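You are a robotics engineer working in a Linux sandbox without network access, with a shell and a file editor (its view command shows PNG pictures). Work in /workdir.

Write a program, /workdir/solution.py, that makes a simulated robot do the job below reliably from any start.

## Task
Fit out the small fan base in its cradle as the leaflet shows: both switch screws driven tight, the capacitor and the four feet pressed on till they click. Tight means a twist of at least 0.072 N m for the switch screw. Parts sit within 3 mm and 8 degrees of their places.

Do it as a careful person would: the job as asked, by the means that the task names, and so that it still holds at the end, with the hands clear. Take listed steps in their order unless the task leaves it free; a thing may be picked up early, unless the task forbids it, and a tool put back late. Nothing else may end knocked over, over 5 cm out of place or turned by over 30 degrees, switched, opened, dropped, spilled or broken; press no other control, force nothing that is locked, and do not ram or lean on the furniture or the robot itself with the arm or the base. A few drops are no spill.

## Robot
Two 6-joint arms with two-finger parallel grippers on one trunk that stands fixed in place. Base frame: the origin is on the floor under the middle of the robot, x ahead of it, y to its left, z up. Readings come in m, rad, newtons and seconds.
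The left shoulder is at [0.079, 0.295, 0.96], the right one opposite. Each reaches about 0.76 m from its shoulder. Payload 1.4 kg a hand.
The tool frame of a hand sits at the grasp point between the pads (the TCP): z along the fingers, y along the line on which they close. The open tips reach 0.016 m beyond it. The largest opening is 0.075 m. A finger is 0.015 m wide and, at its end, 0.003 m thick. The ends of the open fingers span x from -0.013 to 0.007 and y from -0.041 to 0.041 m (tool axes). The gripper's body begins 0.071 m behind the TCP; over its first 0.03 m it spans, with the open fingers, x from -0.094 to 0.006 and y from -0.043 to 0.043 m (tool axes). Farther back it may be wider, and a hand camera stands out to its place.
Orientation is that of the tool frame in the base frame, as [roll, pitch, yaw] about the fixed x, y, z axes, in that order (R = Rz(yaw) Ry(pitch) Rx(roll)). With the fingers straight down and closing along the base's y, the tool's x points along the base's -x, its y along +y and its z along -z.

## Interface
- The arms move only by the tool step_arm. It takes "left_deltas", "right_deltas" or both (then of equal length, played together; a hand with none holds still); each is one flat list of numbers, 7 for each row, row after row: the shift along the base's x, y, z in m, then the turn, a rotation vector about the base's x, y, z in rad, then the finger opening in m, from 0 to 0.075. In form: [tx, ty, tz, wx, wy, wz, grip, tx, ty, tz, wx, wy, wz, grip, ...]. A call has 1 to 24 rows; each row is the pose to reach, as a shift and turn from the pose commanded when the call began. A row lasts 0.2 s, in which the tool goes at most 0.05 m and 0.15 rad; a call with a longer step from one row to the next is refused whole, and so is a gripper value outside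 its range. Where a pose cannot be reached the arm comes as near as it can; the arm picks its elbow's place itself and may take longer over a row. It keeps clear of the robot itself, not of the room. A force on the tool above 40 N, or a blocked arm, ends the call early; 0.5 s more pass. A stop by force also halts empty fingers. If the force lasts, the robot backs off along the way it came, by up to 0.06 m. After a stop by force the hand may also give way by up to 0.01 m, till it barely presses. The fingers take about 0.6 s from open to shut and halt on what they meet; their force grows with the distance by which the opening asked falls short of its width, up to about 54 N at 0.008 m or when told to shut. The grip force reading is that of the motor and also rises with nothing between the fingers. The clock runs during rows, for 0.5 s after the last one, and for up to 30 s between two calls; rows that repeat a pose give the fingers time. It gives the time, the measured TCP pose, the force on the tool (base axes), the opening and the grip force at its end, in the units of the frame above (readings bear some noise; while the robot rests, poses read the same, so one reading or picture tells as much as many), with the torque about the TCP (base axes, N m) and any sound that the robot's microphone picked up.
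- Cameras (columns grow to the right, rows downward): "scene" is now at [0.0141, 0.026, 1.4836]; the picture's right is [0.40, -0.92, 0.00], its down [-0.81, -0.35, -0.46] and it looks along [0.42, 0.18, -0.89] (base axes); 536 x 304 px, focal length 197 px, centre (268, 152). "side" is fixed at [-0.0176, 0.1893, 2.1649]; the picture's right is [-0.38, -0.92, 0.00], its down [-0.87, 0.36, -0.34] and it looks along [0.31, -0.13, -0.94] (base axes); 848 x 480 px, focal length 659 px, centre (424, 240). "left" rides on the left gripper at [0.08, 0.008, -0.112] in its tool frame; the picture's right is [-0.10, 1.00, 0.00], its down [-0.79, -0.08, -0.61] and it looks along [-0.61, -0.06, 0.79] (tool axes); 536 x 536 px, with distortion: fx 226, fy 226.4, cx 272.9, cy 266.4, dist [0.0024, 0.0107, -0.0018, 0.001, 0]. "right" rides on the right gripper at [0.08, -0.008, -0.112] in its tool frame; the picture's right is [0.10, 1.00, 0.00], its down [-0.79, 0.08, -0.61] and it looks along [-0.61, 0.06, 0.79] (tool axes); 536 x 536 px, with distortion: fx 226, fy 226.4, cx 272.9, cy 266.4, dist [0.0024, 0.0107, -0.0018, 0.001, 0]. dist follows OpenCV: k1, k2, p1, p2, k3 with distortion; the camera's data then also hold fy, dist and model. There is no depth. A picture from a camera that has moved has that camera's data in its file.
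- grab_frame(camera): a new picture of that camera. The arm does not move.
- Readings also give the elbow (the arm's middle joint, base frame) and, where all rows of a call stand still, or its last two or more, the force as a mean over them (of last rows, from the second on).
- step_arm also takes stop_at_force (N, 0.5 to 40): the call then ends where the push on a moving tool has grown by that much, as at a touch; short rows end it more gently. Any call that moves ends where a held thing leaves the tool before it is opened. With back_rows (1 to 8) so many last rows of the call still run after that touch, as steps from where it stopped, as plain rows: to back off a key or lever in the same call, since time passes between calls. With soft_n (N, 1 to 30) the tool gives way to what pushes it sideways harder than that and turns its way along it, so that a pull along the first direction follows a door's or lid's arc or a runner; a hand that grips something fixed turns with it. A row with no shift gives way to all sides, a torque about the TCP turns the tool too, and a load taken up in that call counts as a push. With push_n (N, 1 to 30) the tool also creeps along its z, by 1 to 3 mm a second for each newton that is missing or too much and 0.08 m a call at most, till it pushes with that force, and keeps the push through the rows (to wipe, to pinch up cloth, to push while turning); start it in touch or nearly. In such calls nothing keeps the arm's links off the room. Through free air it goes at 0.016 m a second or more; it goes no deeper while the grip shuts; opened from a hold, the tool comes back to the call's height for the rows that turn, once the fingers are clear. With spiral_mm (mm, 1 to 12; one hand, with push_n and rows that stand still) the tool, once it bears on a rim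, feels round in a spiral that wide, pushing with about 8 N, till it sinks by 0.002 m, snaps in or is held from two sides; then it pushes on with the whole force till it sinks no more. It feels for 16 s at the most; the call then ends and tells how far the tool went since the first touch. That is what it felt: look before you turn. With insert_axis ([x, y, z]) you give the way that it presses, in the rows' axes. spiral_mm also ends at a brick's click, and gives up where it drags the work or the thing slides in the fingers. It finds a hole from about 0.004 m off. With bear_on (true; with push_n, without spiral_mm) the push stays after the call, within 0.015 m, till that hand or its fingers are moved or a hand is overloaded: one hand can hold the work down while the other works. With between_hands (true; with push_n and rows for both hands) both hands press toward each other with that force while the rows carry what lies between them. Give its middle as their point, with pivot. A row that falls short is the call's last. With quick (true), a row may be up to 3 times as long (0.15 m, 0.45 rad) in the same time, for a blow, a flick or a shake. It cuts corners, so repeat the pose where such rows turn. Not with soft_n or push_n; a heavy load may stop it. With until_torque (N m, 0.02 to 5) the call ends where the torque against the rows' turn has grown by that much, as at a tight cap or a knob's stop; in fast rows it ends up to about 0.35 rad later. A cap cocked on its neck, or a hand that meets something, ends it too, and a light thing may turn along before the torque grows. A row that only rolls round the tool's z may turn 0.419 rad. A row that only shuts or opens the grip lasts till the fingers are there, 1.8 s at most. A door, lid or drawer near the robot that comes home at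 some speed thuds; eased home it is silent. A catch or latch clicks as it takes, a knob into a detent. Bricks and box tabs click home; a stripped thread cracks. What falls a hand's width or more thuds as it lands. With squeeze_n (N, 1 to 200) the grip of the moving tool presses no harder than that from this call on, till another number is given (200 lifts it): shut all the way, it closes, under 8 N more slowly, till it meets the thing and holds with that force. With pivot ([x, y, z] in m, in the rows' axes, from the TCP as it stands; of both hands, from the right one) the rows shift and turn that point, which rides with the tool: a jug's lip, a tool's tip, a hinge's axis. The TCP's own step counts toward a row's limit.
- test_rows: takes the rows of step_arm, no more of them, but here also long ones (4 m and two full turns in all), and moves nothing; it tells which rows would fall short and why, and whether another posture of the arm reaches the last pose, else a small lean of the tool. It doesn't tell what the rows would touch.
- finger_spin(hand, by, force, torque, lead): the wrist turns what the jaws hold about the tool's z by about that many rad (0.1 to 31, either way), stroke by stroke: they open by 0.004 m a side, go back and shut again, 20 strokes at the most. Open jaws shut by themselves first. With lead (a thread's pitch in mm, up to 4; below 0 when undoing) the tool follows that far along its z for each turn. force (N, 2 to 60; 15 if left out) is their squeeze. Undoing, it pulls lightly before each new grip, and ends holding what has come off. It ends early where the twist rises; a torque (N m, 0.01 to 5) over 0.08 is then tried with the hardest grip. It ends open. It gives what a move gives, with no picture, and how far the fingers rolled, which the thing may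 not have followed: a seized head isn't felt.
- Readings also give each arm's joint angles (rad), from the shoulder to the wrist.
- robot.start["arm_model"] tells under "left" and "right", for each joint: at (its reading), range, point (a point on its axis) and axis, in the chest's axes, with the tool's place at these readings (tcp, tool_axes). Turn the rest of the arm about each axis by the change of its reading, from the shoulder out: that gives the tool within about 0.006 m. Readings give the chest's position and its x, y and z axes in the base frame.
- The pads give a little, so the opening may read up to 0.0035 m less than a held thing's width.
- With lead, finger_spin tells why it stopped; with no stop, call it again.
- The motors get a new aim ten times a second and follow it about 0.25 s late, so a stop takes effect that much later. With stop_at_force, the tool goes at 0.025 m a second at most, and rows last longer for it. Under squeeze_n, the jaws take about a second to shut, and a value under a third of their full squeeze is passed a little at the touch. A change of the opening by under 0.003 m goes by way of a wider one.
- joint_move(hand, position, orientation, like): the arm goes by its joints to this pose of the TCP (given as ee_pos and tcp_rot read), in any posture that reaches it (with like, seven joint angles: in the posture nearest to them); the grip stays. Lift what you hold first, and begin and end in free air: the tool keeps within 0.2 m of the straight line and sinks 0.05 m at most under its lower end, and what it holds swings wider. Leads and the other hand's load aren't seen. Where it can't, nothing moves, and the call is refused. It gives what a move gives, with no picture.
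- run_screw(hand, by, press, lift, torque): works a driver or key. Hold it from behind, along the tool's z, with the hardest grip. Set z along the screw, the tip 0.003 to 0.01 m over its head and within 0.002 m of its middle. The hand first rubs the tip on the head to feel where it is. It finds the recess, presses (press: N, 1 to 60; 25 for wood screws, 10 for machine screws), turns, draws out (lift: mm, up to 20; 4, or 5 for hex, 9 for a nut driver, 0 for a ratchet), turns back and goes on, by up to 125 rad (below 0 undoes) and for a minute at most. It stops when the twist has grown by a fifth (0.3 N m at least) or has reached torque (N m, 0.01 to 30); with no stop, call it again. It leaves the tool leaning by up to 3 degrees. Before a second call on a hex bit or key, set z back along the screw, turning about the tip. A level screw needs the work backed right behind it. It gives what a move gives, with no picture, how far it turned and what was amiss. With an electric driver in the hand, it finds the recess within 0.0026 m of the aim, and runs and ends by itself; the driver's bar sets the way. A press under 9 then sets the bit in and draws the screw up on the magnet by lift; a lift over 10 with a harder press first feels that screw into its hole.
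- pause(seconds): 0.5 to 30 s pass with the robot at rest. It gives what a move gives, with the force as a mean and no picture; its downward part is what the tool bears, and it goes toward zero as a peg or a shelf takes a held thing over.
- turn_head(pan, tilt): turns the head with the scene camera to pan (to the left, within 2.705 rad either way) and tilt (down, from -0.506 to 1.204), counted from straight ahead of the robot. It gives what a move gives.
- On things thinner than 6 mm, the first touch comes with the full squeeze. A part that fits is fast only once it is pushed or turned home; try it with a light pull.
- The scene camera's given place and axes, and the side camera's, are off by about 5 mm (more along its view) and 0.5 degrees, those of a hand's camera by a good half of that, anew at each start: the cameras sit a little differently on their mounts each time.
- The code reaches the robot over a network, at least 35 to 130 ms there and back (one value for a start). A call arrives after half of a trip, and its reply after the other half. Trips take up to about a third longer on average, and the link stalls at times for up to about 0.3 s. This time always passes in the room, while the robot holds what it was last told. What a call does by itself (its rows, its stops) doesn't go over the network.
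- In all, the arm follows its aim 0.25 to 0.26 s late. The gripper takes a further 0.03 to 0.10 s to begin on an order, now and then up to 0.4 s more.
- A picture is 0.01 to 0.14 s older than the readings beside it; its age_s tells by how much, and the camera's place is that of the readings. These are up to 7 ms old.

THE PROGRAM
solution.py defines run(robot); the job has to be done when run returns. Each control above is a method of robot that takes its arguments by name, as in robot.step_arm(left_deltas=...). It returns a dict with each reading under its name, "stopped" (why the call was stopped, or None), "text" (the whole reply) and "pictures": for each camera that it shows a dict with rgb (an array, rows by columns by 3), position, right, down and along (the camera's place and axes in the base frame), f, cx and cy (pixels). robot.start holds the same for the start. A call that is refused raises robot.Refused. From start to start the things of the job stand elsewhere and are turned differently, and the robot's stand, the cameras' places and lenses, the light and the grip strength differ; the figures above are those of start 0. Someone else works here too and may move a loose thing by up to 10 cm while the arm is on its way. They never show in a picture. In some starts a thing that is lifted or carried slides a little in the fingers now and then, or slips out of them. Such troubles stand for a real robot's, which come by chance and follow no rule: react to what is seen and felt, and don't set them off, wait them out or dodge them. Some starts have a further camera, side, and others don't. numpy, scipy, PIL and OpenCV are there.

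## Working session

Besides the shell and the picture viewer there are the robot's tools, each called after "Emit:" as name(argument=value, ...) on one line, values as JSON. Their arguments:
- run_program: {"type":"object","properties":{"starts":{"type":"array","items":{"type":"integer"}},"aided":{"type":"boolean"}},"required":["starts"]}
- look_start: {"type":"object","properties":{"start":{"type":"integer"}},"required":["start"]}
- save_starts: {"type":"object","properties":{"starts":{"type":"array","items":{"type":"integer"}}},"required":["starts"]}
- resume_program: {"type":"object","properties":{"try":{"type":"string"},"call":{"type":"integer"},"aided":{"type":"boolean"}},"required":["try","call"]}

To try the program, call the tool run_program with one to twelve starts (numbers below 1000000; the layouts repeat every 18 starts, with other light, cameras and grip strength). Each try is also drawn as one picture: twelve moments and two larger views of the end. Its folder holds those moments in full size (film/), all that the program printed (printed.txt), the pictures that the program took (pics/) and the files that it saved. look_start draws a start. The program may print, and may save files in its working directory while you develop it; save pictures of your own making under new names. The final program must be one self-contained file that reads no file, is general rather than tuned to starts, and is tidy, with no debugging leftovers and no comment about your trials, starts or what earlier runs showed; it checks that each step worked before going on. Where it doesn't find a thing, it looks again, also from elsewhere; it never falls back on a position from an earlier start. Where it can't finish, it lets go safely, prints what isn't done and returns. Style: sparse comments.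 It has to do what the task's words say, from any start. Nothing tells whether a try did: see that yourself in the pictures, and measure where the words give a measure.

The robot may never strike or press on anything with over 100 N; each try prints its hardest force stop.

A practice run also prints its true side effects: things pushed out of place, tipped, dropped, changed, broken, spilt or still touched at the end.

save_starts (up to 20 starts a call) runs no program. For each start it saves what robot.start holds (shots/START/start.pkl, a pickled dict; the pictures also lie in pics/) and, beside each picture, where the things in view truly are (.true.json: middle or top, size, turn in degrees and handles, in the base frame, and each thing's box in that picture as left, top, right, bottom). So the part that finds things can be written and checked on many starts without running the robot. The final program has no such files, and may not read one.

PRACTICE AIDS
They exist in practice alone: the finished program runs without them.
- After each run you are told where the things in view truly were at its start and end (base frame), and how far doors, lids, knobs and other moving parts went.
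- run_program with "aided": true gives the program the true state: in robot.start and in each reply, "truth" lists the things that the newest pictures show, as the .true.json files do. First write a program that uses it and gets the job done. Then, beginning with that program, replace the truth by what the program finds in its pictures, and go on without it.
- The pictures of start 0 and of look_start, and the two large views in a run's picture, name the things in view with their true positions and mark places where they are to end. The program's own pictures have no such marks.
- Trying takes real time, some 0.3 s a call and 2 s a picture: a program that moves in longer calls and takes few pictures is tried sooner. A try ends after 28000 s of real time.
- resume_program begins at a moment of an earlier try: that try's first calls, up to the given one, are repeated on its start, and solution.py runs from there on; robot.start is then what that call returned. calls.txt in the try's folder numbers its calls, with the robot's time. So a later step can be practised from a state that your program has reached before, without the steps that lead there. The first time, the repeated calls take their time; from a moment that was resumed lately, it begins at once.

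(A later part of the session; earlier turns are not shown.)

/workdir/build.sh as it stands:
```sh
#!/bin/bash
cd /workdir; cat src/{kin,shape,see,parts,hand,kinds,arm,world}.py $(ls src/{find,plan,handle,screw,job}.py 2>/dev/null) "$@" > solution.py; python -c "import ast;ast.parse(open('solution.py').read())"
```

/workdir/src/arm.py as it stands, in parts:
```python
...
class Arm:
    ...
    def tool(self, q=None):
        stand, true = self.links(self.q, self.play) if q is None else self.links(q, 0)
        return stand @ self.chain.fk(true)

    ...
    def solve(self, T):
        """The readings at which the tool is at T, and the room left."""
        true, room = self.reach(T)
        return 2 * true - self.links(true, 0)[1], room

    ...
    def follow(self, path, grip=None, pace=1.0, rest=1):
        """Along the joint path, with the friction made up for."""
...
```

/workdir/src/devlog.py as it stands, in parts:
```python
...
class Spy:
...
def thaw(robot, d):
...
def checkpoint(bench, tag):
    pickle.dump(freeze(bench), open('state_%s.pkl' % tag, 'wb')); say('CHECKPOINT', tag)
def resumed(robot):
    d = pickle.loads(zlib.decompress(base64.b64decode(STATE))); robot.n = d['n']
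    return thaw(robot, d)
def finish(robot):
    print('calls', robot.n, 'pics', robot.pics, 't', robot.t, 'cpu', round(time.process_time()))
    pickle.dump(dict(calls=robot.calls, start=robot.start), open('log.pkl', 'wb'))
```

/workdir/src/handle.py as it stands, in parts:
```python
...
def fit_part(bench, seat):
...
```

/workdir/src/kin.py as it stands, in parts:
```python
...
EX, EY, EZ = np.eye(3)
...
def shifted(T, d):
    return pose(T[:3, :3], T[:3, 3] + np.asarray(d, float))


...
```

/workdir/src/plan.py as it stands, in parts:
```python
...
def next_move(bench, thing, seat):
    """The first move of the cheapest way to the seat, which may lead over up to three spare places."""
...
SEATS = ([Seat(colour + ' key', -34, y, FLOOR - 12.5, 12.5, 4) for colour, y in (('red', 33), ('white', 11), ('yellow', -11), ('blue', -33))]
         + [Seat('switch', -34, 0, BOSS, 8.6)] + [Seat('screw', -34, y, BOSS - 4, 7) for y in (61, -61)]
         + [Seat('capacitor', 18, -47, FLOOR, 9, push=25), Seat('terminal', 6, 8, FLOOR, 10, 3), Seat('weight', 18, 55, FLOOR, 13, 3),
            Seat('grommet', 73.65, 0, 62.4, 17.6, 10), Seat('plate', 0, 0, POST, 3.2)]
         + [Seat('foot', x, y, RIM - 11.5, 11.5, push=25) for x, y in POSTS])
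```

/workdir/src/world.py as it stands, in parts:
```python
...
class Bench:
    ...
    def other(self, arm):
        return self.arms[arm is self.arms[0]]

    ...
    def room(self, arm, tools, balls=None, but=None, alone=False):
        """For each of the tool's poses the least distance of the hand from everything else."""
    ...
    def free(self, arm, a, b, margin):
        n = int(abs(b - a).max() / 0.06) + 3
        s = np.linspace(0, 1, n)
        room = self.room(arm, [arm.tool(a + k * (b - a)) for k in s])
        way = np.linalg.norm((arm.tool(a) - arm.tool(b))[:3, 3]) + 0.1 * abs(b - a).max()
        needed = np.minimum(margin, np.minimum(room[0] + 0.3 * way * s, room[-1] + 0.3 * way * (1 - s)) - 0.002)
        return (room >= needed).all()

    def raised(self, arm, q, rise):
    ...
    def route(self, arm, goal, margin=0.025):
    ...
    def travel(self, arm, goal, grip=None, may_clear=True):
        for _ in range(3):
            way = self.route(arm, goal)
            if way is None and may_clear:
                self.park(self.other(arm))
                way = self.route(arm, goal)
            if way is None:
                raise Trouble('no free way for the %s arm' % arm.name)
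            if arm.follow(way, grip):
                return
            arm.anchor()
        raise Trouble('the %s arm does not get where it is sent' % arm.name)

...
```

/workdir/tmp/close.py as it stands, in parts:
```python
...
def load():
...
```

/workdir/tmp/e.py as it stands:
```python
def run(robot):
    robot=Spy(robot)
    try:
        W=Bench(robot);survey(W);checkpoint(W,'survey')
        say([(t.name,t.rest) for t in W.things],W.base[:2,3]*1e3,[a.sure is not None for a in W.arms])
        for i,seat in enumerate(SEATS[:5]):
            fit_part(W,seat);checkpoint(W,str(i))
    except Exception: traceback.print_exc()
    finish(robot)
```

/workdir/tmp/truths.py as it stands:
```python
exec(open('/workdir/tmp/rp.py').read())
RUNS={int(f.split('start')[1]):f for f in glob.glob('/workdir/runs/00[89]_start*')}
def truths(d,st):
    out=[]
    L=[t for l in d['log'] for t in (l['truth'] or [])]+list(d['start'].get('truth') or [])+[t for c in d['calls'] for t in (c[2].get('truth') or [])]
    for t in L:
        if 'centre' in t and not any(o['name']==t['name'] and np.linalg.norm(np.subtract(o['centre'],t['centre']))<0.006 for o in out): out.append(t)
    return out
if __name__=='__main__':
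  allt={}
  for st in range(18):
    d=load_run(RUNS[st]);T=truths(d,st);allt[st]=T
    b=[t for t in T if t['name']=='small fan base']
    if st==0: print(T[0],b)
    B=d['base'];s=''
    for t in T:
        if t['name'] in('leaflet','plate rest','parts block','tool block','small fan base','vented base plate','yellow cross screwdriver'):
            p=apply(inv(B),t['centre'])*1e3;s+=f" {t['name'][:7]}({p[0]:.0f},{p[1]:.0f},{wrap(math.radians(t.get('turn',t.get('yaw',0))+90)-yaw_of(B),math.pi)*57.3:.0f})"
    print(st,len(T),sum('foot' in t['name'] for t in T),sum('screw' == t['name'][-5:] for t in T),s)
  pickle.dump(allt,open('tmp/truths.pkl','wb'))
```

```bash
cd /workdir; cat src/handle.py src/devlog.py resume.sh; cat dev.py
```

```text
# ---------------------------------------------------------------- taking, carrying and fitting

def nearest_turn(kind, T, like):
    """Of the poses that look the same as T the one nearest to another."""
    if kind.round:
        x = T[:3, :3].T @ like[:3, 0]
        return T @ flat(0, 0, 0, math.atan2(x[1], x[0]))
    return max((T @ turn for turn in kind.turns), key=lambda S: np.trace(S[:3, :3].T @ like[:3, :3]))


def presence(view, thing, T):
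    """The share of the thing's outline in the picture that is filled with its colour."""
    mask = paint(view, np.zeros(view.odd.shape, np.uint8), thing.shape, T)
    y, x = np.nonzero(cv2.erode(mask, np.ones((3, 3))))
    pts = view.on_level(np.c_[x, y], apply(T, thing.kind.middle)[2]) if len(x) else np.zeros((0, 3))
    ok = ~view.hidden(pts[::3], but=thing.T)
    return np.mean((view.odd & np.isin(view.colour, FAMILY[thing.kind.colour]))[y, x][::3][ok]) if ok.sum() > 3 else 0.0


def confirm(bench, view, thing):
    """Correct the thing's pose by a close picture; False if it is not there."""
    sort_colours(view)
    view.hiders = [h for h in view.hiders if h[1] is not thing.T] + [(BASE, bench.base, 0), (CRADLE, bench.base, 0)]
    stiff, best = lying(thing.kind, thing.T, 0.0025, 0.08), None
    for dx, dy in ((0, 0), (3, 0), (-3, 0), (0, 3), (0, -3)):
        fit = fit_edges(thing.shape, shifted(thing.T, (dx * MM, dy * MM, 0)), [view], stiff, (5, 4, 3, 2, 1.5, 1.5), thing.T)
        best = fit if best is None or fit.share > best.share + 0.02 else best
    seen = presence(view, thing, best.T)
    say('confirm', thing.name, 'share %.2f presence %.2f' % (best.share, seen), (best.T - thing.T)[:3, 3] * 1e3, pic=(view, thing.shape, best.T))
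    if best.share > 0.45 and seen > 0.5:
        thing.T = best.T
        return True
    return False


def take(bench, move, thing):
    arm, G, width = move.arm, thing.kind.grips[0][move.grip], thing.kind.grips[1][move.grip]
    tool = move.take
    for slack in (0.02, 0.016, 0.012, 0.009):
        balls = hand_balls(round((width + slack) / MM), arm.side)
        if bench.room(arm, tool, balls, but=thing, alone=True)[0] > 0.003:
            break
    back = max((unit(-tool[:3, 2] + EZ * k) for k in (0.3, 1, 5)),
               key=lambda d: min(0.006, bench.room(arm, [shifted(tool, d * s) for s in (0.01, 0.02, 0.035)], balls, but=thing, alone=True).min()))
    bench.travel(arm, arm.solve(shifted(tool, back * 0.035))[0], width + slack)
    arm.glide(shifted(tool, back * 0.025))
    if not confirm(bench, bench.look(arm, learn=False), thing):
        return False
    lies = nearest_turn(thing.kind, thing.T, tool @ inv(G))
    tool = lies @ G
    off = arm.glide(shifted(tool, back * 0.004))
    off = arm.glide(tool)
    slip = untwist(inv(tool) @ arm.tool()) * (1, 0, 1, 0, 1, 0)
    arm.fingers(0)
    say('take', thing.name, arm.name, 'off %.1f' % (off * 1e3), slip * 1e3, 'gap %.1f of %.1f' % (arm.gap * 1e3, width * 1e3), arm.reply[arm.name + '_grasp_force'])
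    if not -0.005 < arm.gap - width < 0.002:
        arm.fingers(width + slack)
        arm.follow([arm.solve(shifted(tool, back * 0.035))[0]])
        return False
    thing.held, thing.T, arm.load = inv(G @ twist(slip)), None, thing
    arm.follow([arm.solve(shifted(tool, EZ * 0.008))[0], bench.raised(arm, arm.q, 0.035)], pace=0.5)
    return True


def in_hand(thing):
    """How firmly the pads fix the held thing's pose, for fit_edges."""
    A = adjoint(pose(None, (0, 0, -0.01)) @ thing.held)
    stiff = A.T @ np.diag(1 / np.square([0.0025, 0.0005, 0.0025, 0.02, 0.08, 0.02 + 0.2 * thing.kind.round])) @ A
    stiff[5, 5] += 1e6 * thing.kind.round
    return stiff


def gauge(bench, arm, watcher, base):
    """Pictures from both hands tell how the thing is held and where the base stands as this arm reckons it."""
    thing, views = arm.load, [bench.look(a, learn=False) for a in (arm, watcher) if a is not None]
    start, tool = thing.held, arm.tool()
    centre = pose(None, (tool @ start)[:3, 3])
    H0 = block_diag(in_hand(thing), np.diag(1 / np.square([0.002] * 3 + [0.006] * 3)), np.diag(1 / np.square([0.003] * 3 + [0.015] * 3)))
    P = tool @ start
    maps = [(np.eye(6, 18), np.eye(6, 18, 6)), (np.c_[np.eye(6), np.zeros((6, 6)), adjoint(inv(P) @ centre)],
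                                                np.c_[np.zeros((6, 6)), np.eye(6), adjoint(inv(base) @ centre)])]
    H1, g1 = H0.copy(), np.zeros(18)
    for view, (_, J) in zip(views, maps):
        view.hiders = [h for h in view.hiders if h[0] is not thing.shape or any(h[1] is t.T for t in bench.things)] + [(BASE, bench.base, 0)]
        if view.base is not None:
            H1 += J.T @ view.info @ J / 4
            g1 += J.T @ view.info @ untwist(inv(base) @ view.base) / 4
    x, loose = np.linalg.solve(H1, g1), np.linalg.inv(H1)
    for reaches in ((6, 4, 3, 2), (3, 2, 1.5), (2, 1.5, 1.5)):
        H, g, shares = H1.copy(), g1.copy(), []
        for view, (J, _) in zip(views, maps):
            stiff = np.linalg.inv(J @ loose @ J.T)
            fit = fit_edges(thing.shape, P @ twist(J @ x), [view], stiff, reaches)
            shares.append(fit.share)
            if fit.share > 0.35:
                H += J.T @ fit.info @ J / 4
                g += J.T @ ((fit.info + stiff) @ untwist(inv(P) @ fit.T) - stiff @ J @ x) / 4
        x = np.linalg.solve(H, g)
    thing.held = start @ twist(x[:6])
    sd = np.sqrt(np.diag(np.linalg.inv(H)))
    say('gauge', np.array(shares), 'base', np.array([v.share for v in views]), 'part', x[:6] * 1e3, 'base', x[6:12] * 1e3, 'sd', sd[:3] * 1e3,
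        pic=[(v, thing.shape, P @ twist(J @ x)) for v, (J, _) in zip(views, maps)])
    return base @ twist(x[6:12]), max(shares)


def watch(bench, arm):
    """Bring the free hand's camera to where it sees the other hand's load from the side."""
    thing, watcher, tool = arm.load, bench.other(arm), arm.tool()
    T = tool @ thing.held
    target = apply(T, thing.kind.middle)
    sight = unit(apply(tool, arm.lens[:3, 3]) - target)
    hiders = [(hand_shape(round(arm.gap / MM)), inv(tool)), (BASE, inv(bench.base))]

    def merit(eye):
        pts = apply(T, thing.shape.P[thing.shape.seen(apply(inv(T), eye))][::2])
        for shape, back in hiders:
            pts = pts[~shape.blocks(apply(back, pts), apply(back, eye), 0.001)]
        return len(pts) * (1 - (unit(eye - target) @ sight) ** 2) / max(np.linalg.norm(eye - target), 0.16) ** 2

    return watcher if bench.face(watcher, target, 0.17, merit=merit) else None


def release(bench, arm, width):
    thing = arm.load
    arm.fingers(width + 0.006)
    thing.T, thing.held, arm.load = arm.tool() @ thing.held, None, None
    arm.follow([arm.solve(shifted(arm.tool(), EZ * 0.01))[0], bench.raised(arm, arm.q, 0.035)], pace=0.5)


def set_down(bench, move, thing):
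    arm, G, width = move.arm, thing.kind.grips[0][move.grip], thing.kind.grips[1][move.grip]
    goal = move.put @ inv(G)
    bench.travel(arm, arm.solve(shifted(move.put, EZ * 0.025))[0])
    arm.glide(shifted(goal, EZ * 0.004) @ inv(thing.held))
    off = arm.glide(shifted(goal, -EZ * 0.002) @ inv(thing.held), learn=False)
    say('set down', (arm.tool() @ thing.held - goal)[:3, 3] * 1e3)
    release(bench, arm, width)
    thing.T, thing.rest = goal, move.rest


def insert(bench, move, thing, seat):
    arm, G, width = move.arm, thing.kind.grips[0][move.grip], thing.kind.grips[1][move.grip]
    hover = shifted(move.put, EZ * (seat.depth - move.drop + 0.008))
    bench.travel(arm, arm.solve(shifted(hover, EZ * 0.01))[0])
    arm.glide(hover)
    watcher, base = watch(bench, arm), bench.base
    for attempt in range(4):
        base, share = gauge(bench, arm, watcher, base)
        goal = nearest_turn(thing.kind, base @ seat.T, move.put @ inv(G))

        def at(height):
            return shifted(goal, EZ * height) @ inv(thing.held)

        def error():
            return untwist(inv(goal) @ arm.tool() @ thing.held)

        for _ in range(4):
            arm.glide(at(seat.depth + 0.002))
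            say('  above', error() * 1e3)
            if np.linalg.norm(error()[:2]) < 0.0005:
                break
        low = max(seat.depth - 0.007, move.drop - 0.003, -0.003)
        arm.shake([arm.solve(at(h))[0] for h in (seat.depth + 0.002, low, low)], [1.2] * 11)
        say('  in', error() * 1e3, arm.reply[arm.name + '_wrist_force'], extra(arm.reply['text']))
        if error()[2] < max(seat.depth - 0.003, move.drop + 0.001):
            break
        arm.glide(at(seat.depth + 0.004), learn=False)
    else:
        return False
    q = arm.solve(at(move.drop))[0]
    text = arm.shake([arm.q, q, arm.pushing(q, -EZ * 4 * (not move.drop))], [1.2] * 9)
    say('  seat', error() * 1e3, arm.reply[arm.name + '_wrist_force'], extra(text))
    for force in (8, 16, 24, 32)[:4 * (seat.push > 0)]:
        text = arm.shake([arm.pushing(q, -EZ * force)], [1.0] * 4)
        say('  push', force, error() * 1e3, (arm.aim - arm.q) * 1e3, arm.reply[arm.name + '_wrist_force'], extra(text))
        if 'click' in text:
            break
    arm.shake([arm.q], [1.0] * 4)
    release(bench, arm, width)
    thing.T, thing.fitted = bench.base @ seat.T, True
    return True


def fit_part(bench, seat):
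    loose = [t for t in bench.things if t.name == seat.name and not t.fitted]
    thing = min(loose, key=lambda t: np.linalg.norm(t.at - apply(bench.base, seat.T[:3, 3])))
    for _ in range(6):
        move = next_move(bench, thing, seat)
        if move is None:
            raise Trouble('no grip for the ' + thing.name)
        say('move', thing.name, move.arm.name, 'cost %.1f' % move.cost, 'tilt', np.degrees(np.arccos([-move.take[2, 2], -move.put[2, 2]])), move.rest, move.drop)
        if not take(bench, move, thing):
            continue
        if move.rest is not None:
            set_down(bench, move, thing)
        elif insert(bench, move, thing, seat):
            return
        else:
            break
    raise Trouble('the %s is not in' % thing.name)


import pickle, time, traceback, os, base64, zlib
np.set_printoptions(precision=1, suppress=True, linewidth=200)
SPY = None
class Spy:
    def __init__(s, robot):
        global SPY
        SPY = s
        s._r = robot; s.start = robot.start; s.Refused = robot.Refused; s.calls = []; s.n = 0; s.t = 0; s.truth = None; s.log = open('log.txt', 'w'); s.pics = 0
    def __getattr__(s, k):
        f = getattr(s._r, k)
        def g(**kw):
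            s.n += 1
            o = f(**kw); s.t = o.get('t', s.t)
            if o.get('truth') is not None: s.truth = o['truth']
            s.pics += k == 'grab_frame'
            s.calls.append((k, kw, {a: ({c: {x: y for x, y in p.items() if x != 'rgb'} for c, p in b.items()} if a == 'pictures' else b) for a, b in o.items()}))
            return o
        return g
def extra(text):
    return ' | '.join(l for l in text.split('\n') if l and not l.startswith(('left', 'right', 'chest', 'head', 't:')))
def draw(v, shape, T, size=300):
    uv = v.project(apply(T, shape.hull)); lo, hi = uv.min(0), uv.max(0); c = (lo + hi) / 2; r = min(max(hi - lo) / 2 * 1.25 + 14, 270); k = size / (2 * r)
    M = np.array([[k, 0, k * (0.5 - c[0] + r) - 0.5], [0, k, k * (0.5 - c[1] + r) - 0.5]])
    im = cv2.warpAffine(v.rgb, M, (size, size), flags=cv2.INTER_CUBIC).astype(np.float32)
    im = (255 * np.clip(im / max(np.percentile(im, 99.5), 1), 0, 1) ** 0.8).astype(np.uint8)[..., ::-1].copy()
    idx = v.visible(shape, T)
    if len(idx):
        for p in v.project(apply(T, shape.P[idx])) @ M[:, :2].T + M[:, 2]:
            cv2.circle(im, (int(p[0] * 16), int(p[1] * 16)), 12, (255, 0, 255), -1, cv2.LINE_AA, 4)
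    return im[::-1, ::-1].copy()
def say(*words, pic=None):
    line = '%d %.0fs ' % (SPY.n, SPY.t) + ' '.join(np.array2string(w, precision=2 if abs(w).max() <= 1 else 1) if isinstance(w, np.ndarray) and w.size else str(w) for w in words)
    print(line, file=SPY.log, flush=True)
    for i, p in enumerate([] if pic is None else pic if isinstance(pic, list) else [pic]):
        im = draw(*p); cv2.putText(im, '%d %s' % (SPY.n, words[0]), (3, 14), 0, 0.5, (0, 0, 255), 1)
        cv2.imwrite('dbg_%04d_%d.jpg' % (SPY.n, i), im)
def freeze(bench):
    arms = [{k: v for k, v in a.__dict__.items() if k not in ('robot', 'chain', 'load')} | {'chain': a.chain.__dict__, 'load': bench.things.index(a.load) if a.load else None} for a in bench.arms]
    things = [{k: v for k, v in t.__dict__.items() if k not in ('kind', 'shape')} for t in bench.things]
    rest = {k: v for k, v in bench.__dict__.items() if k not in ('robot', 'arms', 'things', 'rig', 'clutter')}
    sight = [(bench.arms.index(s[0]),) + s[1:] for s in bench.rig.sightings]
    return dict(arms=arms, things=things, rest=rest, sight=sight, base=bench.rig.base, clutter=(bench.clutter.back, np.packbits(bench.clutter.field < 0)), n=SPY.n if SPY else 0)
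def thaw(robot, d):
    W = Bench.__new__(Bench); W.__dict__.update(d['rest']); W.robot = robot; W.things = []; W.arms = []
    for t in d['things']:
        th = Thing(t['name']); th.__dict__.update(t); W.things.append(th)
    for a in d['arms']:
        A = Arm.__new__(Arm); A.__dict__.update(a); A.robot = robot; A.chain = Chain.__new__(Chain); A.chain.__dict__.update(a['chain'])
        A.load = None if a['load'] is None else W.things[a['load']]; W.arms.append(A)
    W.rig = Rig(W.arms, d['base']); W.rig.sightings = [(W.arms[s[0]],) + s[1:] for s in d['sight']]
    W.clutter = Clutter.__new__(Clutter); W.clutter.back = d['clutter'][0]
    solid = np.unpackbits(d['clutter'][1])[:np.prod(Clutter.CELLS)].reshape(Clutter.CELLS) > 0
    W.clutter.field = ndimage.distance_transform_edt(~solid).astype(np.float32) * Clutter.STEP - 0.002
    return W
def checkpoint(bench, tag):
    pickle.dump(freeze(bench), open('state_%s.pkl' % tag, 'wb')); say('CHECKPOINT', tag)
def resumed(robot):
    d = pickle.loads(zlib.decompress(base64.b64decode(STATE))); robot.n = d['n']
    return thaw(robot, d)
def finish(robot):
    print('calls', robot.n, 'pics', robot.pics, 't', robot.t, 'cpu', round(time.process_time()))
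    pickle.dump(dict(calls=robot.calls, start=robot.start), open('log.pkl', 'wb'))
#!/bin/bash
# resume.sh state.pkl script.py
cd /workdir; python -c "
import sys,zlib,base64,pickle
b=open('$1','rb').read();print('call',pickle.loads(b)['n'])
open('tmp/state.py','w').write('STATE=%r\n'%base64.b64encode(zlib.compress(b)))"; ./build.sh src/devlog.py tmp/state.py $2cat: dev.py: No such file or directory
```

```bash
cd /workdir; ./build.sh src/devlog.py tmp/e.py; ls tmp; pgrep -af top
```

```text
a.png
b.png
b7.py
bp.py
bviews.pkl
c.png
c2.py
c3.py
c4.py
cal.py
cal2.py
calib.pkl
close.py
clut0.png
clut1.png
clut10.png
clut11.png
clut12.png
clut13.png
clut14.png
clut15.png
clut16.png
clut17.png
clut2.png
clut3.png
clut4.png
clut5.png
clut6.png
clut7.png
clut8.png
clut9.png
col.py
crop.py
dev.py
e.py
find0.pkl
find1.pkl
find10.pkl
find11.pkl
find12.pkl
find13.pkl
find14.pkl
find15.pkl
find16.pkl
find17.pkl
find2.pkl
find3.pkl
find4.pkl
find5.pkl
find6.pkl
find7.pkl
find8.pkl
find9.pkl
finger.pkl
fitbase.py
fitcradle.py
fitfinger.py
fitparts.py
found0.pkl
found1.pkl
found10.pkl
found11.pkl
found12.pkl
found13.pkl
found14.pkl
found15.pkl
found16.pkl
found17.pkl
found2.pkl
found3.pkl
found4.pkl
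found5.pkl
found6.pkl
found7.pkl
found8.pkl
found9.pkl
grid.py
k.py
kin0.py
l.py
lab.py
lay2.py
layouts.py
mock.py
pegs.py
replay.py
rp.py
sfind.py
side0.png
side1.png
side2.png
t.py
t1.py
t2.py
t3.py
t4.py
tfind.py
thard.py
top.txt
tplan.py
truths.pkl
truths.py
twhy.py
3650 sh -c for i in $(seq 1 12); do sleep 20; top -bn1 | head -12 | tail -6; done
```

Emit:
run_program(starts=[9], aided=true)

```text
start 9: the program ran to its end; ended at 85 s after 40 calls; force stops 0; side effects: none; picture: runs/010_start9/film.png
truly, at the start (base frame, m): red piano key middle [0.372, 0.319, 0.753], turned 9.0 degrees; white piano key middle [0.242, 0.302, 0.753], turned -16.0 degrees; yellow piano key middle [0.326, 0.398, 0.753], turned 47.0 degrees; blue piano key middle [0.21, 0.444, 0.753], turned 174.0 degrees; piano switch middle [0.28, 0.371, 0.751], turned -52.0 degrees; ballast weight middle [0.555, 0.428, 0.749], turned -49.0 degrees; terminal block middle [0.512, 0.459, 0.747], turned 48.0 degrees; cord grommet middle [0.137, 0.526, 0.748], turned 132.0 degrees; vented base plate middle [0.174, 0.73, 0.756], turned 16.0 degrees; switch screw middle [0.395, 0.263, 0.748], turned 43.0 degrees; run capacitor middle [0.412, 0.174, 0.753], turned -153.0 degrees; push-in foot middle [0.337, 0.237, 0.752], turned -106.0 degrees; push-in foot middle [0.507, 0.112, 0.752], turned 114.0 degrees; push-in foot middle [0.569, 0.482, 0.752], turned -174.0 degrees; push-in foot middle [0.606, 0.313, 0.752], turned 177.0 degrees; plate rest middle [0.219, 0.665, 0.746], turned -45.0 degrees
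truly, at the end (base frame, m): red piano key middle [0.372, 0.319, 0.753], turned 9.0 degrees; white piano key middle [0.242, 0.302, 0.753], turned -16.0 degrees; yellow piano key middle [0.326, 0.398, 0.753], turned 47.0 degrees; blue piano key middle [0.21, 0.444, 0.753], turned 174.0 degrees; piano switch middle [0.28, 0.371, 0.751], turned -52.0 degrees; ballast weight middle [0.555, 0.428, 0.749], turned -49.0 degrees; terminal block middle [0.512, 0.459, 0.747], turned 48.0 degrees; cord grommet middle [0.137, 0.526, 0.748], turned 132.0 degrees; vented base plate middle [0.174, 0.73, 0.756], turned 16.0 degrees; switch screw middle [0.395, 0.263, 0.748], turned 43.0 degrees; switch screw middle [0.476, 0.582, 0.748], turned 27.0 degrees; run capacitor middle [0.412, 0.174, 0.753], turned -153.0 degrees; push-in foot middle [0.337, 0.237, 0.752], turned -106.0 degrees; push-in foot middle [0.507, 0.112, 0.752], turned 114.0 degrees; push-in foot middle [0.569, 0.482, 0.752], turned -174.0 degrees; push-in foot middle [0.606, 0.313, 0.752], turned 177.0 degrees
Traceback (most recent call last):
  File "solution.py", line 1669, in run
    fit_part(W,seat);checkpoint(W,str(i))
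    ~~~~~~~~^^^^^^^^
  File "solution.py", line 1490, in fit_part
    if not take(bench, move, thing):
           ~~~~^^^^^^^^^^^^^^^^^^^^
  File "solution.py", line 1343, in take
    bench.travel(arm, arm.solve(shifted(tool, back * 0.035))[0], width + slack)
    ~~~~~~~~~~~~^^^^^^^^^^^^^^^^^^^^^^^^^^^^^^^^^^^^^^^^^^^^^^^^^^^^^^^^^^^^^^^
  File "solution.py", line 965, in travel
    raise Trouble('no free way for the %s arm' % arm.name)
<run_path>.Trouble: no free way for the left arm
calls 40 pics 15 t 84.6 cpu 14
```

```bash
cd /workdir; cat runs/010_start9/log.txt; cat tmp/top.txt | head -60; head -50 runs/010_start9/calls.txt | cut -c1-150; cat tmp/dev.py | head -80; cat tmp/replay.py
```

```text
39 78s CHECKPOINT survey
39 78s [('red key', 0), ('parts block', 0), ('foot', 0), ('white key', 0), ('capacitor', 0), ('foot', 0), ('switch', 0), ('weight', 0), ('blue key', 0), ('screw', 0), ('foot', 0), ('grommet', 0), ('terminal', 0), ('screw', 0), ('foot', 0), ('yellow key', 0), ('tool block', 0)] [359.5 498.7] [True, True]
39 78s move red key left cost 0.3 tilt [11.9 12. ] None 0.0
  PID USER      PR  NI    VIRT    RES    SHR S  %CPU  %MEM     TIME+ COMMAND
    1 root      10 -10   65064  13028   9920 S   0.0   0.3   0:27.40 process_a+
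    2 root      20   0       0      0      0 S   0.0   0.0   0:00.00 kthreadd
    3 root      20   0       0      0      0 S   0.0   0.0   0:00.00 pool_work+
    4 root       0 -20       0      0      0 I   0.0   0.0   0:00.00 kworker/R+
    5 root       0 -20       0      0      0 I   0.0   0.0   0:00.00 kworker/R+
  PID USER      PR  NI    VIRT    RES    SHR S  %CPU  %MEM     TIME+ COMMAND
    1 root      10 -10   65064  13028   9920 S   0.0   0.3   0:27.44 process_a+
    2 root      20   0       0      0      0 S   0.0   0.0   0:00.00 kthreadd
    3 root      20   0       0      0      0 S   0.0   0.0   0:00.00 pool_work+
    4 root       0 -20       0      0      0 I   0.0   0.0   0:00.00 kworker/R+
    5 root       0 -20       0      0      0 I   0.0   0.0   0:00.00 kworker/R+
  PID USER      PR  NI    VIRT    RES    SHR S  %CPU  %MEM     TIME+ COMMAND
    1 root      10 -10   65336  13112   9920 S   0.0   0.3   0:27.48 process_a+
    2 root      20   0       0      0      0 S   0.0   0.0   0:00.00 kthreadd
    3 root      20   0       0      0      0 S   0.0   0.0   0:00.00 pool_work+
    4 root       0 -20       0      0      0 I   0.0   0.0   0:00.00 kworker/R+
    5 root       0 -20       0      0      0 I   0.0   0.0   0:00.00 kworker/R+
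  PID USER      PR  NI    VIRT    RES    SHR S  %CPU  %MEM     TIME+ COMMAND
 3793 agent     20   0    8484   5612   3352 R   4.9   0.1   0:00.01 top
    1 root      10 -10   65400  13140   9920 S   0.0   0.3   0:27.52 process_a+
    2 root      20   0       0      0      0 S   0.0   0.0   0:00.00 kthreadd
    3 root      20   0       0      0      0 S   0.0   0.0   0:00.00 pool_work+
    4 root       0 -20       0      0      0 I   0.0   0.0   0:00.00 kworker/R+
  PID USER      PR  NI    VIRT    RES    SHR S  %CPU  %MEM     TIME+ COMMAND
    1 root      10 -10   65400  13140   9920 S   0.0   0.3   0:27.56 process_a+
    2 root      20   0       0      0      0 S   0.0   0.0   0:00.00 kthreadd
    3 root      20   0       0      0      0 S   0.0   0.0   0:00.00 pool_work+
    4 root       0 -20       0      0      0 I   0.0   0.0   0:00.00 kworker/R+
    5 root       0 -20       0      0      0 I   0.0   0.0   0:00.00 kworker/R+
  PID USER      PR  NI    VIRT    RES    SHR S  %CPU  %MEM     TIME+ COMMAND
    1 root      10 -10   65400  13140   9920 S   0.0   0.3   0:27.60 process_a+
    2 root      20   0       0      0      0 S   0.0   0.0   0:00.00 kthreadd
    3 root      20   0       0      0      0 S   0.0   0.0   0:00.00 pool_work+
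    4 root       0 -20       0      0      0 I   0.0   0.0   0:00.00 kworker/R+
    5 root       0 -20       0      0      0 I   0.0   0.0   0:00.00 kworker/R+
  PID USER      PR  NI    VIRT    RES    SHR S  %CPU  %MEM     TIME+ COMMAND
    1 root      10 -10   67056  14564   9920 S   0.0   0.4   0:27.75 process_a+
    2 root      20   0       0      0      0 S   0.0   0.0   0:00.00 kthreadd
    3 root      20   0       0      0      0 S   0.0   0.0   0:00.00 pool_work+
    4 root       0 -20       0      0      0 I   0.0   0.0   0:00.00 kworker/R+
    5 root       0 -20       0      0      0 I   0.0   0.0   0:00.00 kworker/R+
  PID USER      PR  NI    VIRT    RES    SHR S  %CPU  %MEM     TIME+ COMMAND
    1 root      10 -10   67056  14564   9920 S   0.0   0.4   0:27.81 process_a+
    2 root      20   0       0      0      0 S   0.0   0.0   0:00.00 kthreadd
    3 root      20   0       0      0      0 S   0.0   0.0   0:00.00 pool_work+
    4 root       0 -20       0      0      0 I   0.0   0.0   0:00.00 kworker/R+
    5 root       0 -20       0      0      0 I   0.0   0.0   0:00.00 kworker/R+
  PID USER      PR  NI    VIRT    RES    SHR S  %CPU  %MEM     TIME+ COMMAND
    1 root      10 -10   66516  14024   9920 S   0.0   0.3   0:27.89 process_a+
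    2 root      20   0       0      0      0 S   0.0   0.0   0:00.00 kthreadd
    3 root      20   0       0      0      0 S   0.0   0.0   0:00.00 pool_work+
    4 root       0 -20       0      0      0 I   0.0   0.0   0:00.00 kworker/R+
    5 root       0 -20       0      0      0 I   0.0   0.0   0:00.00 kworker/R+
  PID USER      PR  NI    VIRT    RES    SHR S  %CPU  %MEM     TIME+ COMMAND
 3812 agent     20   0  579384 200632  54356 R  53.8   4.9   0:07.44 python3.13
  440 root      20   0   31628  14360   5556 S   4.9   0.4   0:31.94 python3.13
 3830 agent     20   0    7696   3284   2892 S   4.9   0.1   0:00.01 tail
    1 root      10 -10   66520  14028   9920 S   0.0   0.3   0:27.95 process_a+
    2 root      20   0       0      0      0 S   0.0   0.0   0:00.00 kthreadd
1 0.8 s joint_move
2 3.6 s step_arm
3 4.5 s joint_move
4 7.3 s step_arm
5 8.4 s turn_head
6 8.5 s grab_frame
7 10.8 s step_arm
8 10.9 s grab_frame
9 15.1 s step_arm
10 15.2 s grab_frame
11 20.7 s step_arm
12 20.8 s grab_frame
13 24.3 s step_arm
14 24.4 s grab_frame
15 28.2 s step_arm
16 28.3 s grab_frame
17 30.4 s step_arm
18 30.5 s grab_frame
19 33.0 s step_arm
20 33.1 s grab_frame
21 35.8 s step_arm
22 35.9 s grab_frame
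23 39.3 s step_arm
24 39.4 s grab_frame
25 42.8 s step_arm
26 48.5 s step_arm
27 51.3 s step_arm
28 51.4 s grab_frame
29 56.5 s step_arm
30 56.7 s grab_frame
31 59.3 s step_arm
32 59.4 s grab_frame
33 61.7 s step_arm
34 61.8 s grab_frame
35 67.5 s step_arm
36 68.9 s step_arm
37 69.0 s grab_frame
38 75.2 s step_arm
39 77.6 s step_arm
40 84.6 s step_arm
import sys,pickle,json,glob,time,os
for f in os.environ.get('SRC','kin shape see').split(): exec(open(f'/workdir/src/{f}.py').read())
np.set_printoptions(precision=2,suppress=True,linewidth=170)
def read_pose(o,h): return pose(Rotation.from_euler('xyz',o[h+'_tcp_rot']).as_matrix(),o[h+'_ee_pos'])
def overlay(v,items,box=None,k=3,size=None):
    if box is None:
        uv=np.vstack([v.project(apply(T,s.P)) for s,T in items[:1]]);lo=uv.min(0);hi=uv.max(0);c=(lo+hi)/2;r=max(hi-lo)/2*1.15+8
        box=[int(c[0]-r),int(c[1]-r),int(c[0]-r)+int(2*r),int(c[1]-r)+int(2*r)]
    x0,y0,x1,y1=box
    if size: k=size/(x1-x0)
    M=np.array([[k,0,k*(0.5-x0)-0.5],[0,k,k*(0.5-y0)-0.5]])
    im=cv2.warpAffine(v.rgb,M,(int(round((x1-x0)*k)),int(round((y1-y0)*k))),flags=cv2.INTER_CUBIC).astype(np.float32)
    im=(255*np.clip(im/max(np.percentile(im,99.5),1),0,1)**0.8).astype(np.uint8)[...,::-1].copy()
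    for j,(s,T) in enumerate(items):
        idx=v.visible(s,T)
        if len(idx)==0: continue
        for p in v.project(apply(T,s.P[idx]))@M[:,:2].T+M[:,2]:
            cv2.circle(im,(int(p[0]*16),int(p[1]*16)),12,[(255,0,255),(0,255,0),(0,0,255),(255,128,0)][j%4],-1,cv2.LINE_AA,4)
    return im[::-1,::-1].copy() if v.rgb.shape[0]==536 else im
def mosaic(T,out,n=None):
    n=n or int(np.ceil(np.sqrt(len(T))));H=max(t.shape[0] for t in T);W=max(t.shape[1] for t in T)
    T=[np.pad(t,((0,H-t.shape[0]),(0,W-t.shape[1]),(0,0))) for t in T]
    while len(T)%n: T.append(T[0]*0)
    cv2.imwrite(out,np.vstack([np.hstack(T[i:i+n]) for i in range(0,len(T),n)]))
def refine(build,par,free,obs,sig,iters=6,reach=(3,2,2,1.5,1.5,1.5,1.5,1.5),psig=2.0):
    """obs: list of [views,T]; poses marginalised, shape parameters shared"""
    par=dict(par);p0=dict(par)
    for it in range(iters):
        S=build(par);D=[]
        for k in free:
            S2=build({**par,k:par[k]+1e-4});D.append((S2.P-S.P)/1e-4 if S2.P.shape==S.P.shape else S.P*0)
        D=np.array(D);H=np.eye(len(free))/psig**2;b=np.array([p0[k]-par[k] for k in free])/psig**2;res=[]
        for ob in obs:
            if len(ob)<3: ob.append(ob[1])
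            f=fit_edges(S,ob[1],ob[0],sig,reaches=(reach[it],1.5),prior=ob[2]);ob[1]=T=f.T
            JJ=[];rr=[];ww=[]
            for v in ob[0]:
                idx=v.visible(S,T)
                if len(idx)==0: continue
                X,uv,n=v.contour(S,T,idx);off,g=v.edges(uv,n,reach[it],S.tone)
                m=n*v.f/X[:,2:];m=np.c_[m,-np.sum(m*X[:,:2],1)/X[:,2]]@v.T[:3,:3].T@T[:3,:3]
                JJ.append(np.c_[m,np.cross(S.P[idx],m),np.einsum('kni,ni->nk',D[:,idx],m)]);rr.append(off)
                ww.append(np.clip((g-3)/20,0,1)/(1+(off/(0.45*reach[it]))**2)**2/0.36)
            if not JJ: continue
            J=np.vstack(JJ);r=np.concatenate(rr);w=np.concatenate(ww)
            A=J.T@(J*w[:,None]);c=J.T@(w*r);st=np.diag(1/np.square(sig));A[:6,:6]+=st;c[:6]-=st@untwist(inv(ob[2])@T)
            G=A[6:,:6]@np.linalg.inv(A[:6,:6]);H+=A[6:,6:]-G@A[:6,6:];b+=c[6:]-G@c[:6]
            res.append((np.sqrt((w*r*r).sum()/w.sum()),f.share))
        x=np.linalg.solve(H,b)
        for k,d in zip(free,x): par[k]+=d*1.3
    sd=np.sqrt(np.diag(np.linalg.inv(H)))
    print('rms,share',np.mean(res,0),' '.join(f'{k}={par[k]:.2f}({s:.2f})' for k,s in zip(free,sd)))
    return par
def plot(xs,ys,title='',cols=None,size=(330,240),line=False):
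    W,H=size;im=np.full((H,W,3),255,np.uint8);xs=np.asarray(xs,float);ys=np.asarray(ys,float)
    x0,x1,y0,y1=xs.min(),xs.max()+1e-9,ys.min(),ys.max()+1e-9
    f=lambda x,y:(int(35+(x-x0)/(x1-x0)*(W-45)),int(H-20-(y-y0)/(y1-y0)*(H-40)))
    if x0<0<x1: cv2.line(im,f(0,y0),f(0,y1),(200,200,200))
    if y0<0<y1: cv2.line(im,f(x0,0),f(x1,0),(200,200,200))
    if ys.ndim==1: ys=ys[:,None]
    for k in range(ys.shape[1]):
      for i,(x,y) in enumerate(zip(xs,ys[:,k])):
        c=[(255,0,0),(0,0,255),(0,160,0),(0,0,0),(200,0,200),(0,180,180)][k if cols is None else int(cols[i])]
        cv2.circle(im,f(x,y),2,c,-1)
        if line and i: cv2.line(im,f(xs[i-1],ys[i-1,k]),f(x,y),c)
    for t,p in ((title,(60,12)),(f'{y1:.3g}',(0,24)),(f'{y0:.3g}',(0,H-20)),(f'{x0:.3g}',(30,H-4)),(f'{x1:.3g}',(W-45,H-4))): cv2.putText(im,t,p,0,0.42,(0,0,0),1)
    return im
import os;os.environ['SRC']='kin shape see parts hand kinds arm world find plan'
__name__='x'
exec(open('/workdir/tmp/truths.py').read())
TR=pickle.load(open('tmp/truths.pkl','rb'))
SHORT={'ballast weight':'weight','cord grommet':'grommet','piano switch':'switch','push-in foot':'foot','run capacitor':'capacitor','switch screw':'screw','terminal block':'terminal','vented base plate':'plate','yellow cross screwdriver':'driver'}
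def short(n): return SHORT.get(n,n.replace('piano ',''))
def true_base(st):
    t=[t for t in TR[st] if t['name']=='small fan base'][0];return flat(t['centre'][0],t['centre'][1],TABLE,math.radians(t['yaw']+90))
def true_bench(st):
    """bench with things from the truth and clutter from the pictures"""
    d=load_run(RUNS[st]);W=bench_of(d);M=W.base@inv(true_base(st));views=[]
    F=pickle.load(open(f'tmp/found{st}.pkl','rb'))[0]
    for t in TR[st]:
        n=short(t['name'])
        if n in KINDS:
            k=KINDS[n];r={58:1,90:2,180:3,78:1}.get(t['tilt'],0);c=apply(M,t['centre'])
            th=Thing(n,flat(c[0],c[1],TABLE,math.radians(t['yaw']+90)+yaw_of(M))@k.rests[r]);th.rest=r;W.things.append(th)
    for n,r,T in F:
        if n in('driver','tool block','parts block') and not any(t.name==n for t in W.things): W.things.append(Thing(n,T))
    for l in d['log']:
        v=View(pic_of(d,l['call']));v.arm=W.arms[HANDS.index(l['arm'])];v.q,v.play,v.gap=l['q'],l['play'],l['gap'];v.beside=(flat(0,0,3),0.075);W.dress(v);views.append(v)
    W.clutter=Clutter(W.base,[(v,screened(W,v,W.things)) for v in views]);W.ceiling=TABLE
    W.front=min(apply(inv(W.base),t.at)[0] for t in W.things)
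    return W
```

```bash
cd /workdir; cat > tmp/st.py <<'E'
import sys,glob,os
__name__='x'
for f in 'kin shape see parts hand kinds arm world find plan handle screw job devlog'.split():
    if os.path.exists(f'/workdir/src/{f}.py'): exec(open(f'/workdir/src/{f}.py').read())
def state(run,tag):
    return thaw(None,pickle.load(open(glob.glob(f'/workdir/runs/{run}*/state_{tag}.pkl')[0],'rb')))
def log(run): return pickle.load(open(glob.glob(f'/workdir/runs/{run}*/log.pkl')[0],'rb'))
E
cat > tmp/t.py <<'E'
exec(open('tmp/st.py').read())
W=state('010','survey');np.set_printoptions(precision=3)
th=W.things[0];m=next_move(W,th,SEATS[0]);arm=m.arm
print(m.take, arm.q, W.other(arm).q)
goal=arm.solve(shifted(m.take,EZ*0.035));print(goal)
goal=goal[0]
for b in (0,0.04,0.08,0.14):
    up=W.raised(arm,goal,b);print(b,up,W.room(arm,[arm.tool(up+k*(goal-up)) for k in np.linspace(0,1,6)]))
    print(W.room(arm,[arm.tool(arm.q+k*(up-arm.q)) for k in np.linspace(0,1,12)]))
E
python tmp/t.py; ls -la --time-style=full-iso runs/010_start9/ runs/010_start9/pics | head -40
```

```text
[[-0.966 -0.162 -0.203  0.361]
 [-0.158  0.987 -0.036  0.319]
 [ 0.207 -0.003 -0.978  0.774]
 [ 0.     0.     0.     1.   ]] [-0.955 -0.11   1.551  1.204  1.566  0.004] [-0.955 -0.11   1.544  1.203  1.569  0.009]
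(array([-0.079,  0.649,  1.721,  0.929,  1.56 ,  0.033]), np.float64(0.5918348392011048))
0 [-0.079  0.649  1.721  0.929  1.56   0.033] [0.015 0.015 0.015 0.015 0.015 0.015]
[0.052 0.064 0.077 0.089 0.101 0.112 0.094 0.07  0.045 0.02  0.001 0.015]
0.04 [-0.079  0.576  1.663  1.06   1.56   0.033] [0.02  0.018 0.016 0.016 0.016 0.015]
[0.052 0.062 0.072 0.083 0.093 0.104 0.115 0.094 0.074 0.053 0.033 0.02 ]
0.08 [-0.078  0.521  1.58   1.198  1.56   0.033] [0.071 0.044 0.03  0.017 0.015 0.015]
[0.052 0.059 0.068 0.077 0.087 0.097 0.108 0.118 0.102 0.085 0.069 0.071]
0.14 [-0.078  0.476  1.405  1.417  1.56   0.034] [0.153 0.101 0.073 0.034 0.016 0.015]
[0.052 0.057 0.063 0.071 0.079 0.089 0.1   0.111 0.123 0.134 0.144 0.153]
runs/010_start9/:
total 5168
drwxr-xr-x  4 agent agent    4096 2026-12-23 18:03:39.131018993 +0000 .
drwxr-xr-x 34 agent agent    4096 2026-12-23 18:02:02.075014900 +0000 ..
-rw-r--r--  1 agent agent     780 1970-01-01 00:00:00.000000000 +0000 calls.txt
drwxr-xr-x  2 agent agent    4096 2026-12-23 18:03:39.023018989 +0000 film
-rw-r--r--  1 agent agent 1488446 1970-01-01 00:00:00.000000000 +0000 film.png
-rw-r--r--  1 agent agent 3608476 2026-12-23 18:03:30.835532230 +0000 log.pkl
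-rw-r--r--  1 agent agent     390 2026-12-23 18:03:26.287018452 +0000 log.txt
drwxr-xr-x  2 agent agent    4096 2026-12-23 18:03:13.213416695 +0000 pics
-rw-r--r--  1 agent agent     638 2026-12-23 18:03:30.831018643 +0000 printed.txt
-rw-r--r--  1 agent agent   81778 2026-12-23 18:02:02.087014900 +0000 solution.py
-rw-r--r--  1 agent agent   78020 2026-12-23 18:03:25.411018415 +0000 state_survey.pkl

runs/010_start9/pics:
total 7256
drwxr-xr-x 2 agent agent   4096 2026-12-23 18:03:13.213416695 +0000 .
drwxr-xr-x 4 agent agent   4096 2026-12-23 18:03:39.131018993 +0000 ..
-rw-r--r-- 1 agent agent    273 1970-01-01 00:00:00.000000000 +0000 000_left.json
-rw-r--r-- 1 agent agent 387567 1970-01-01 00:00:00.000000000 +0000 000_left.png
-rw-r--r-- 1 agent agent    277 1970-01-01 00:00:00.000000000 +0000 000_right.json
-rw-r--r-- 1 agent agent 355229 1970-01-01 00:00:00.000000000 +0000 000_right.png
-rw-r--r-- 1 agent agent    197 1970-01-01 00:00:00.000000000 +0000 000_scene.json
-rw-r--r-- 1 agent agent 245123 1970-01-01 00:00:00.000000000 +0000 000_scene.png
-rw-r--r-- 1 agent agent    196 1970-01-01 00:00:00.000000000 +0000 000_side.json
-rw-r--r-- 1 agent agent 627096 1970-01-01 00:00:00.000000000 +0000 000_side.png
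-rw-r--r-- 1 agent agent    197 1970-01-01 00:00:00.000000000 +0000 007_scene.json
-rw-r--r-- 1 agent agent 245543 1970-01-01 00:00:00.000000000 +0000 007_scene.png
-rw-r--r-- 1 agent agent    273 1970-01-01 00:00:00.000000000 +0000 009_left.json
-rw-r--r-- 1 agent agent 397733 1970-01-01 00:00:00.000000000 +0000 009_left.png
-rw-r--r-- 1 agent agent    277 1970-01-01 00:00:00.000000000 +0000 012_left.json
-rw-r--r-- 1 agent agent 421716 1970-01-01 00:00:00.000000000 +0000 012_left.png
-rw-r--r-- 1 agent agent    275 1970-01-01 00:00:00.000000000 +0000 015_left.json
-rw-r--r-- 1 agent agent 396291 1970-01-01 00:00:00.000000000 +0000 015_left.png
-rw-r--r-- 1 agent agent    274 1970-01-01 00:00:00.000000000 +0000 017_left.json
-rw-r--r-- 1 agent agent 389714 1970-01-01 00:00:00.000000000 +0000 017_left.png
-rw-r--r-- 1 agent agent    275 1970-01-01 00:00:00.000000000 +0000 020_left.json
-rw-r--r-- 1 agent agent 395690 1970-01-01 00:00:00.000000000 +0000 020_left.png
-rw-r--r-- 1 agent agent    278 1970-01-01 00:00:00.000000000 +0000 022_left.json
-rw-r--r-- 1 agent agent 415941 1970-01-01 00:00:00.000000000 +0000 022_left.png
```

```bash
cd /workdir; python - <<'E'
import re
s=open('src/world.py').read()
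s=s.replace("""        needed = np.minimum(margin, np.minimum(room[0] + 0.3 * way * s, room[-1] + 0.3 * way * (1 - s)) - 0.002)
        return (room >= needed).all()""","""        slope = 0.3 * way * (abs(b - a)[[0, 4, 5]].max() > 0.02)
        return (room >= np.minimum(margin, np.minimum(room[0] + slope * s, room[-1] + slope * (1 - s)) - 0.002)).all()""")
s=s.replace("""        for _ in range(3):
            way = self.route(arm, goal)
            if way is None and may_clear:""","""        arm.grip = arm.grip if grip is None else grip
        for _ in range(3):
            way = self.route(arm, goal)
            if way is None and may_clear:""").replace("if arm.follow(way, grip):","if arm.follow(way):")
open('src/world.py','w').write(s)
E
cat > tmp/e2.py <<'E'
def run(robot):
    robot=Spy(robot)
    try:
        W=resumed(robot)
        for i,seat in enumerate(SEATS[:5]):
            if not any(t.fitted and t.name==seat.name for t in W.things):
                fit_part(W,seat);checkpoint(W,str(i))
    except Exception: traceback.print_exc()
    finish(robot)
E
./resume.sh runs/010_start9/state_survey.pkl tmp/e2.py; pkill -f "top -bn1"; (sh -c 'for i in $(seq 1 40); do sleep 15; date; top -bn1 | head -10 | tail -3; done' > tmp/top.txt 2>&1 &)
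```

```text
call 39
```

Emit:
resume_program(try="010_start9", call=39, aided=true)

```text
start 9: the program ran to its end; ended at 194 s after 42 calls; force stops 0; side effects: none; picture: runs/011_start9/film.png
truly, at the start (base frame, m): red piano key middle [0.372, 0.319, 0.753], turned 9.0 degrees; white piano key middle [0.242, 0.302, 0.753], turned -16.0 degrees; yellow piano key middle [0.326, 0.398, 0.753], turned 47.0 degrees; blue piano key middle [0.21, 0.444, 0.753], turned 174.0 degrees; piano switch middle [0.28, 0.371, 0.751], turned -52.0 degrees; ballast weight middle [0.555, 0.428, 0.749], turned -49.0 degrees; terminal block middle [0.512, 0.459, 0.747], turned 48.0 degrees; cord grommet middle [0.137, 0.526, 0.748], turned 132.0 degrees; vented base plate middle [0.174, 0.73, 0.756], turned 16.0 degrees; switch screw middle [0.395, 0.263, 0.748], turned 43.0 degrees; run capacitor middle [0.412, 0.174, 0.753], turned -153.0 degrees; push-in foot middle [0.337, 0.237, 0.752], turned -106.0 degrees; push-in foot middle [0.507, 0.112, 0.752], turned 114.0 degrees; push-in foot middle [0.569, 0.482, 0.752], turned -174.0 degrees; push-in foot middle [0.606, 0.313, 0.752], turned 177.0 degrees; plate rest middle [0.219, 0.665, 0.746], turned -45.0 degrees
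truly, at the end (base frame, m): red piano key middle [0.324, 0.497, 0.78], turned -45.0 degrees; white piano key middle [0.211, 0.347, 0.753], turned -14.0 degrees; yellow piano key middle [0.326, 0.398, 0.753], turned 47.0 degrees; blue piano key middle [0.21, 0.444, 0.753], turned 174.0 degrees; piano switch middle [0.28, 0.371, 0.751], turned -52.0 degrees; ballast weight middle [0.555, 0.428, 0.749], turned -49.0 degrees; terminal block middle [0.512, 0.459, 0.747], turned 48.0 degrees; cord grommet middle [0.137, 0.526, 0.748], turned 132.0 degrees; vented base plate middle [0.174, 0.73, 0.756], turned 16.0 degrees; run capacitor middle [0.412, 0.174, 0.753], turned -153.0 degrees; push-in foot middle [0.337, 0.237, 0.752], turned -106.0 degrees; push-in foot middle [0.507, 0.112, 0.752], turned 114.0 degrees; push-in foot middle [0.569, 0.482, 0.752], turned -174.0 degrees; push-in foot middle [0.606, 0.313, 0.752], turned 177.0 degrees; small fan base middle [0.371, 0.498, 0.787], turned -45.0 degrees; parts block middle [0.506, 0.315, 0.75], turned -45.0 degrees
Traceback (most recent call last):
  File "solution.py", line 1671, in run
    fit_part(W,seat);checkpoint(W,str(i))
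    ~~~~~~~~^^^^^^^^
  File "solution.py", line 1499, in fit_part
    raise Trouble('the %s is not in' % thing.name)
<run_path>.Trouble: the white key is not in
calls 81 pics 9 t 193.9 cpu 7
```

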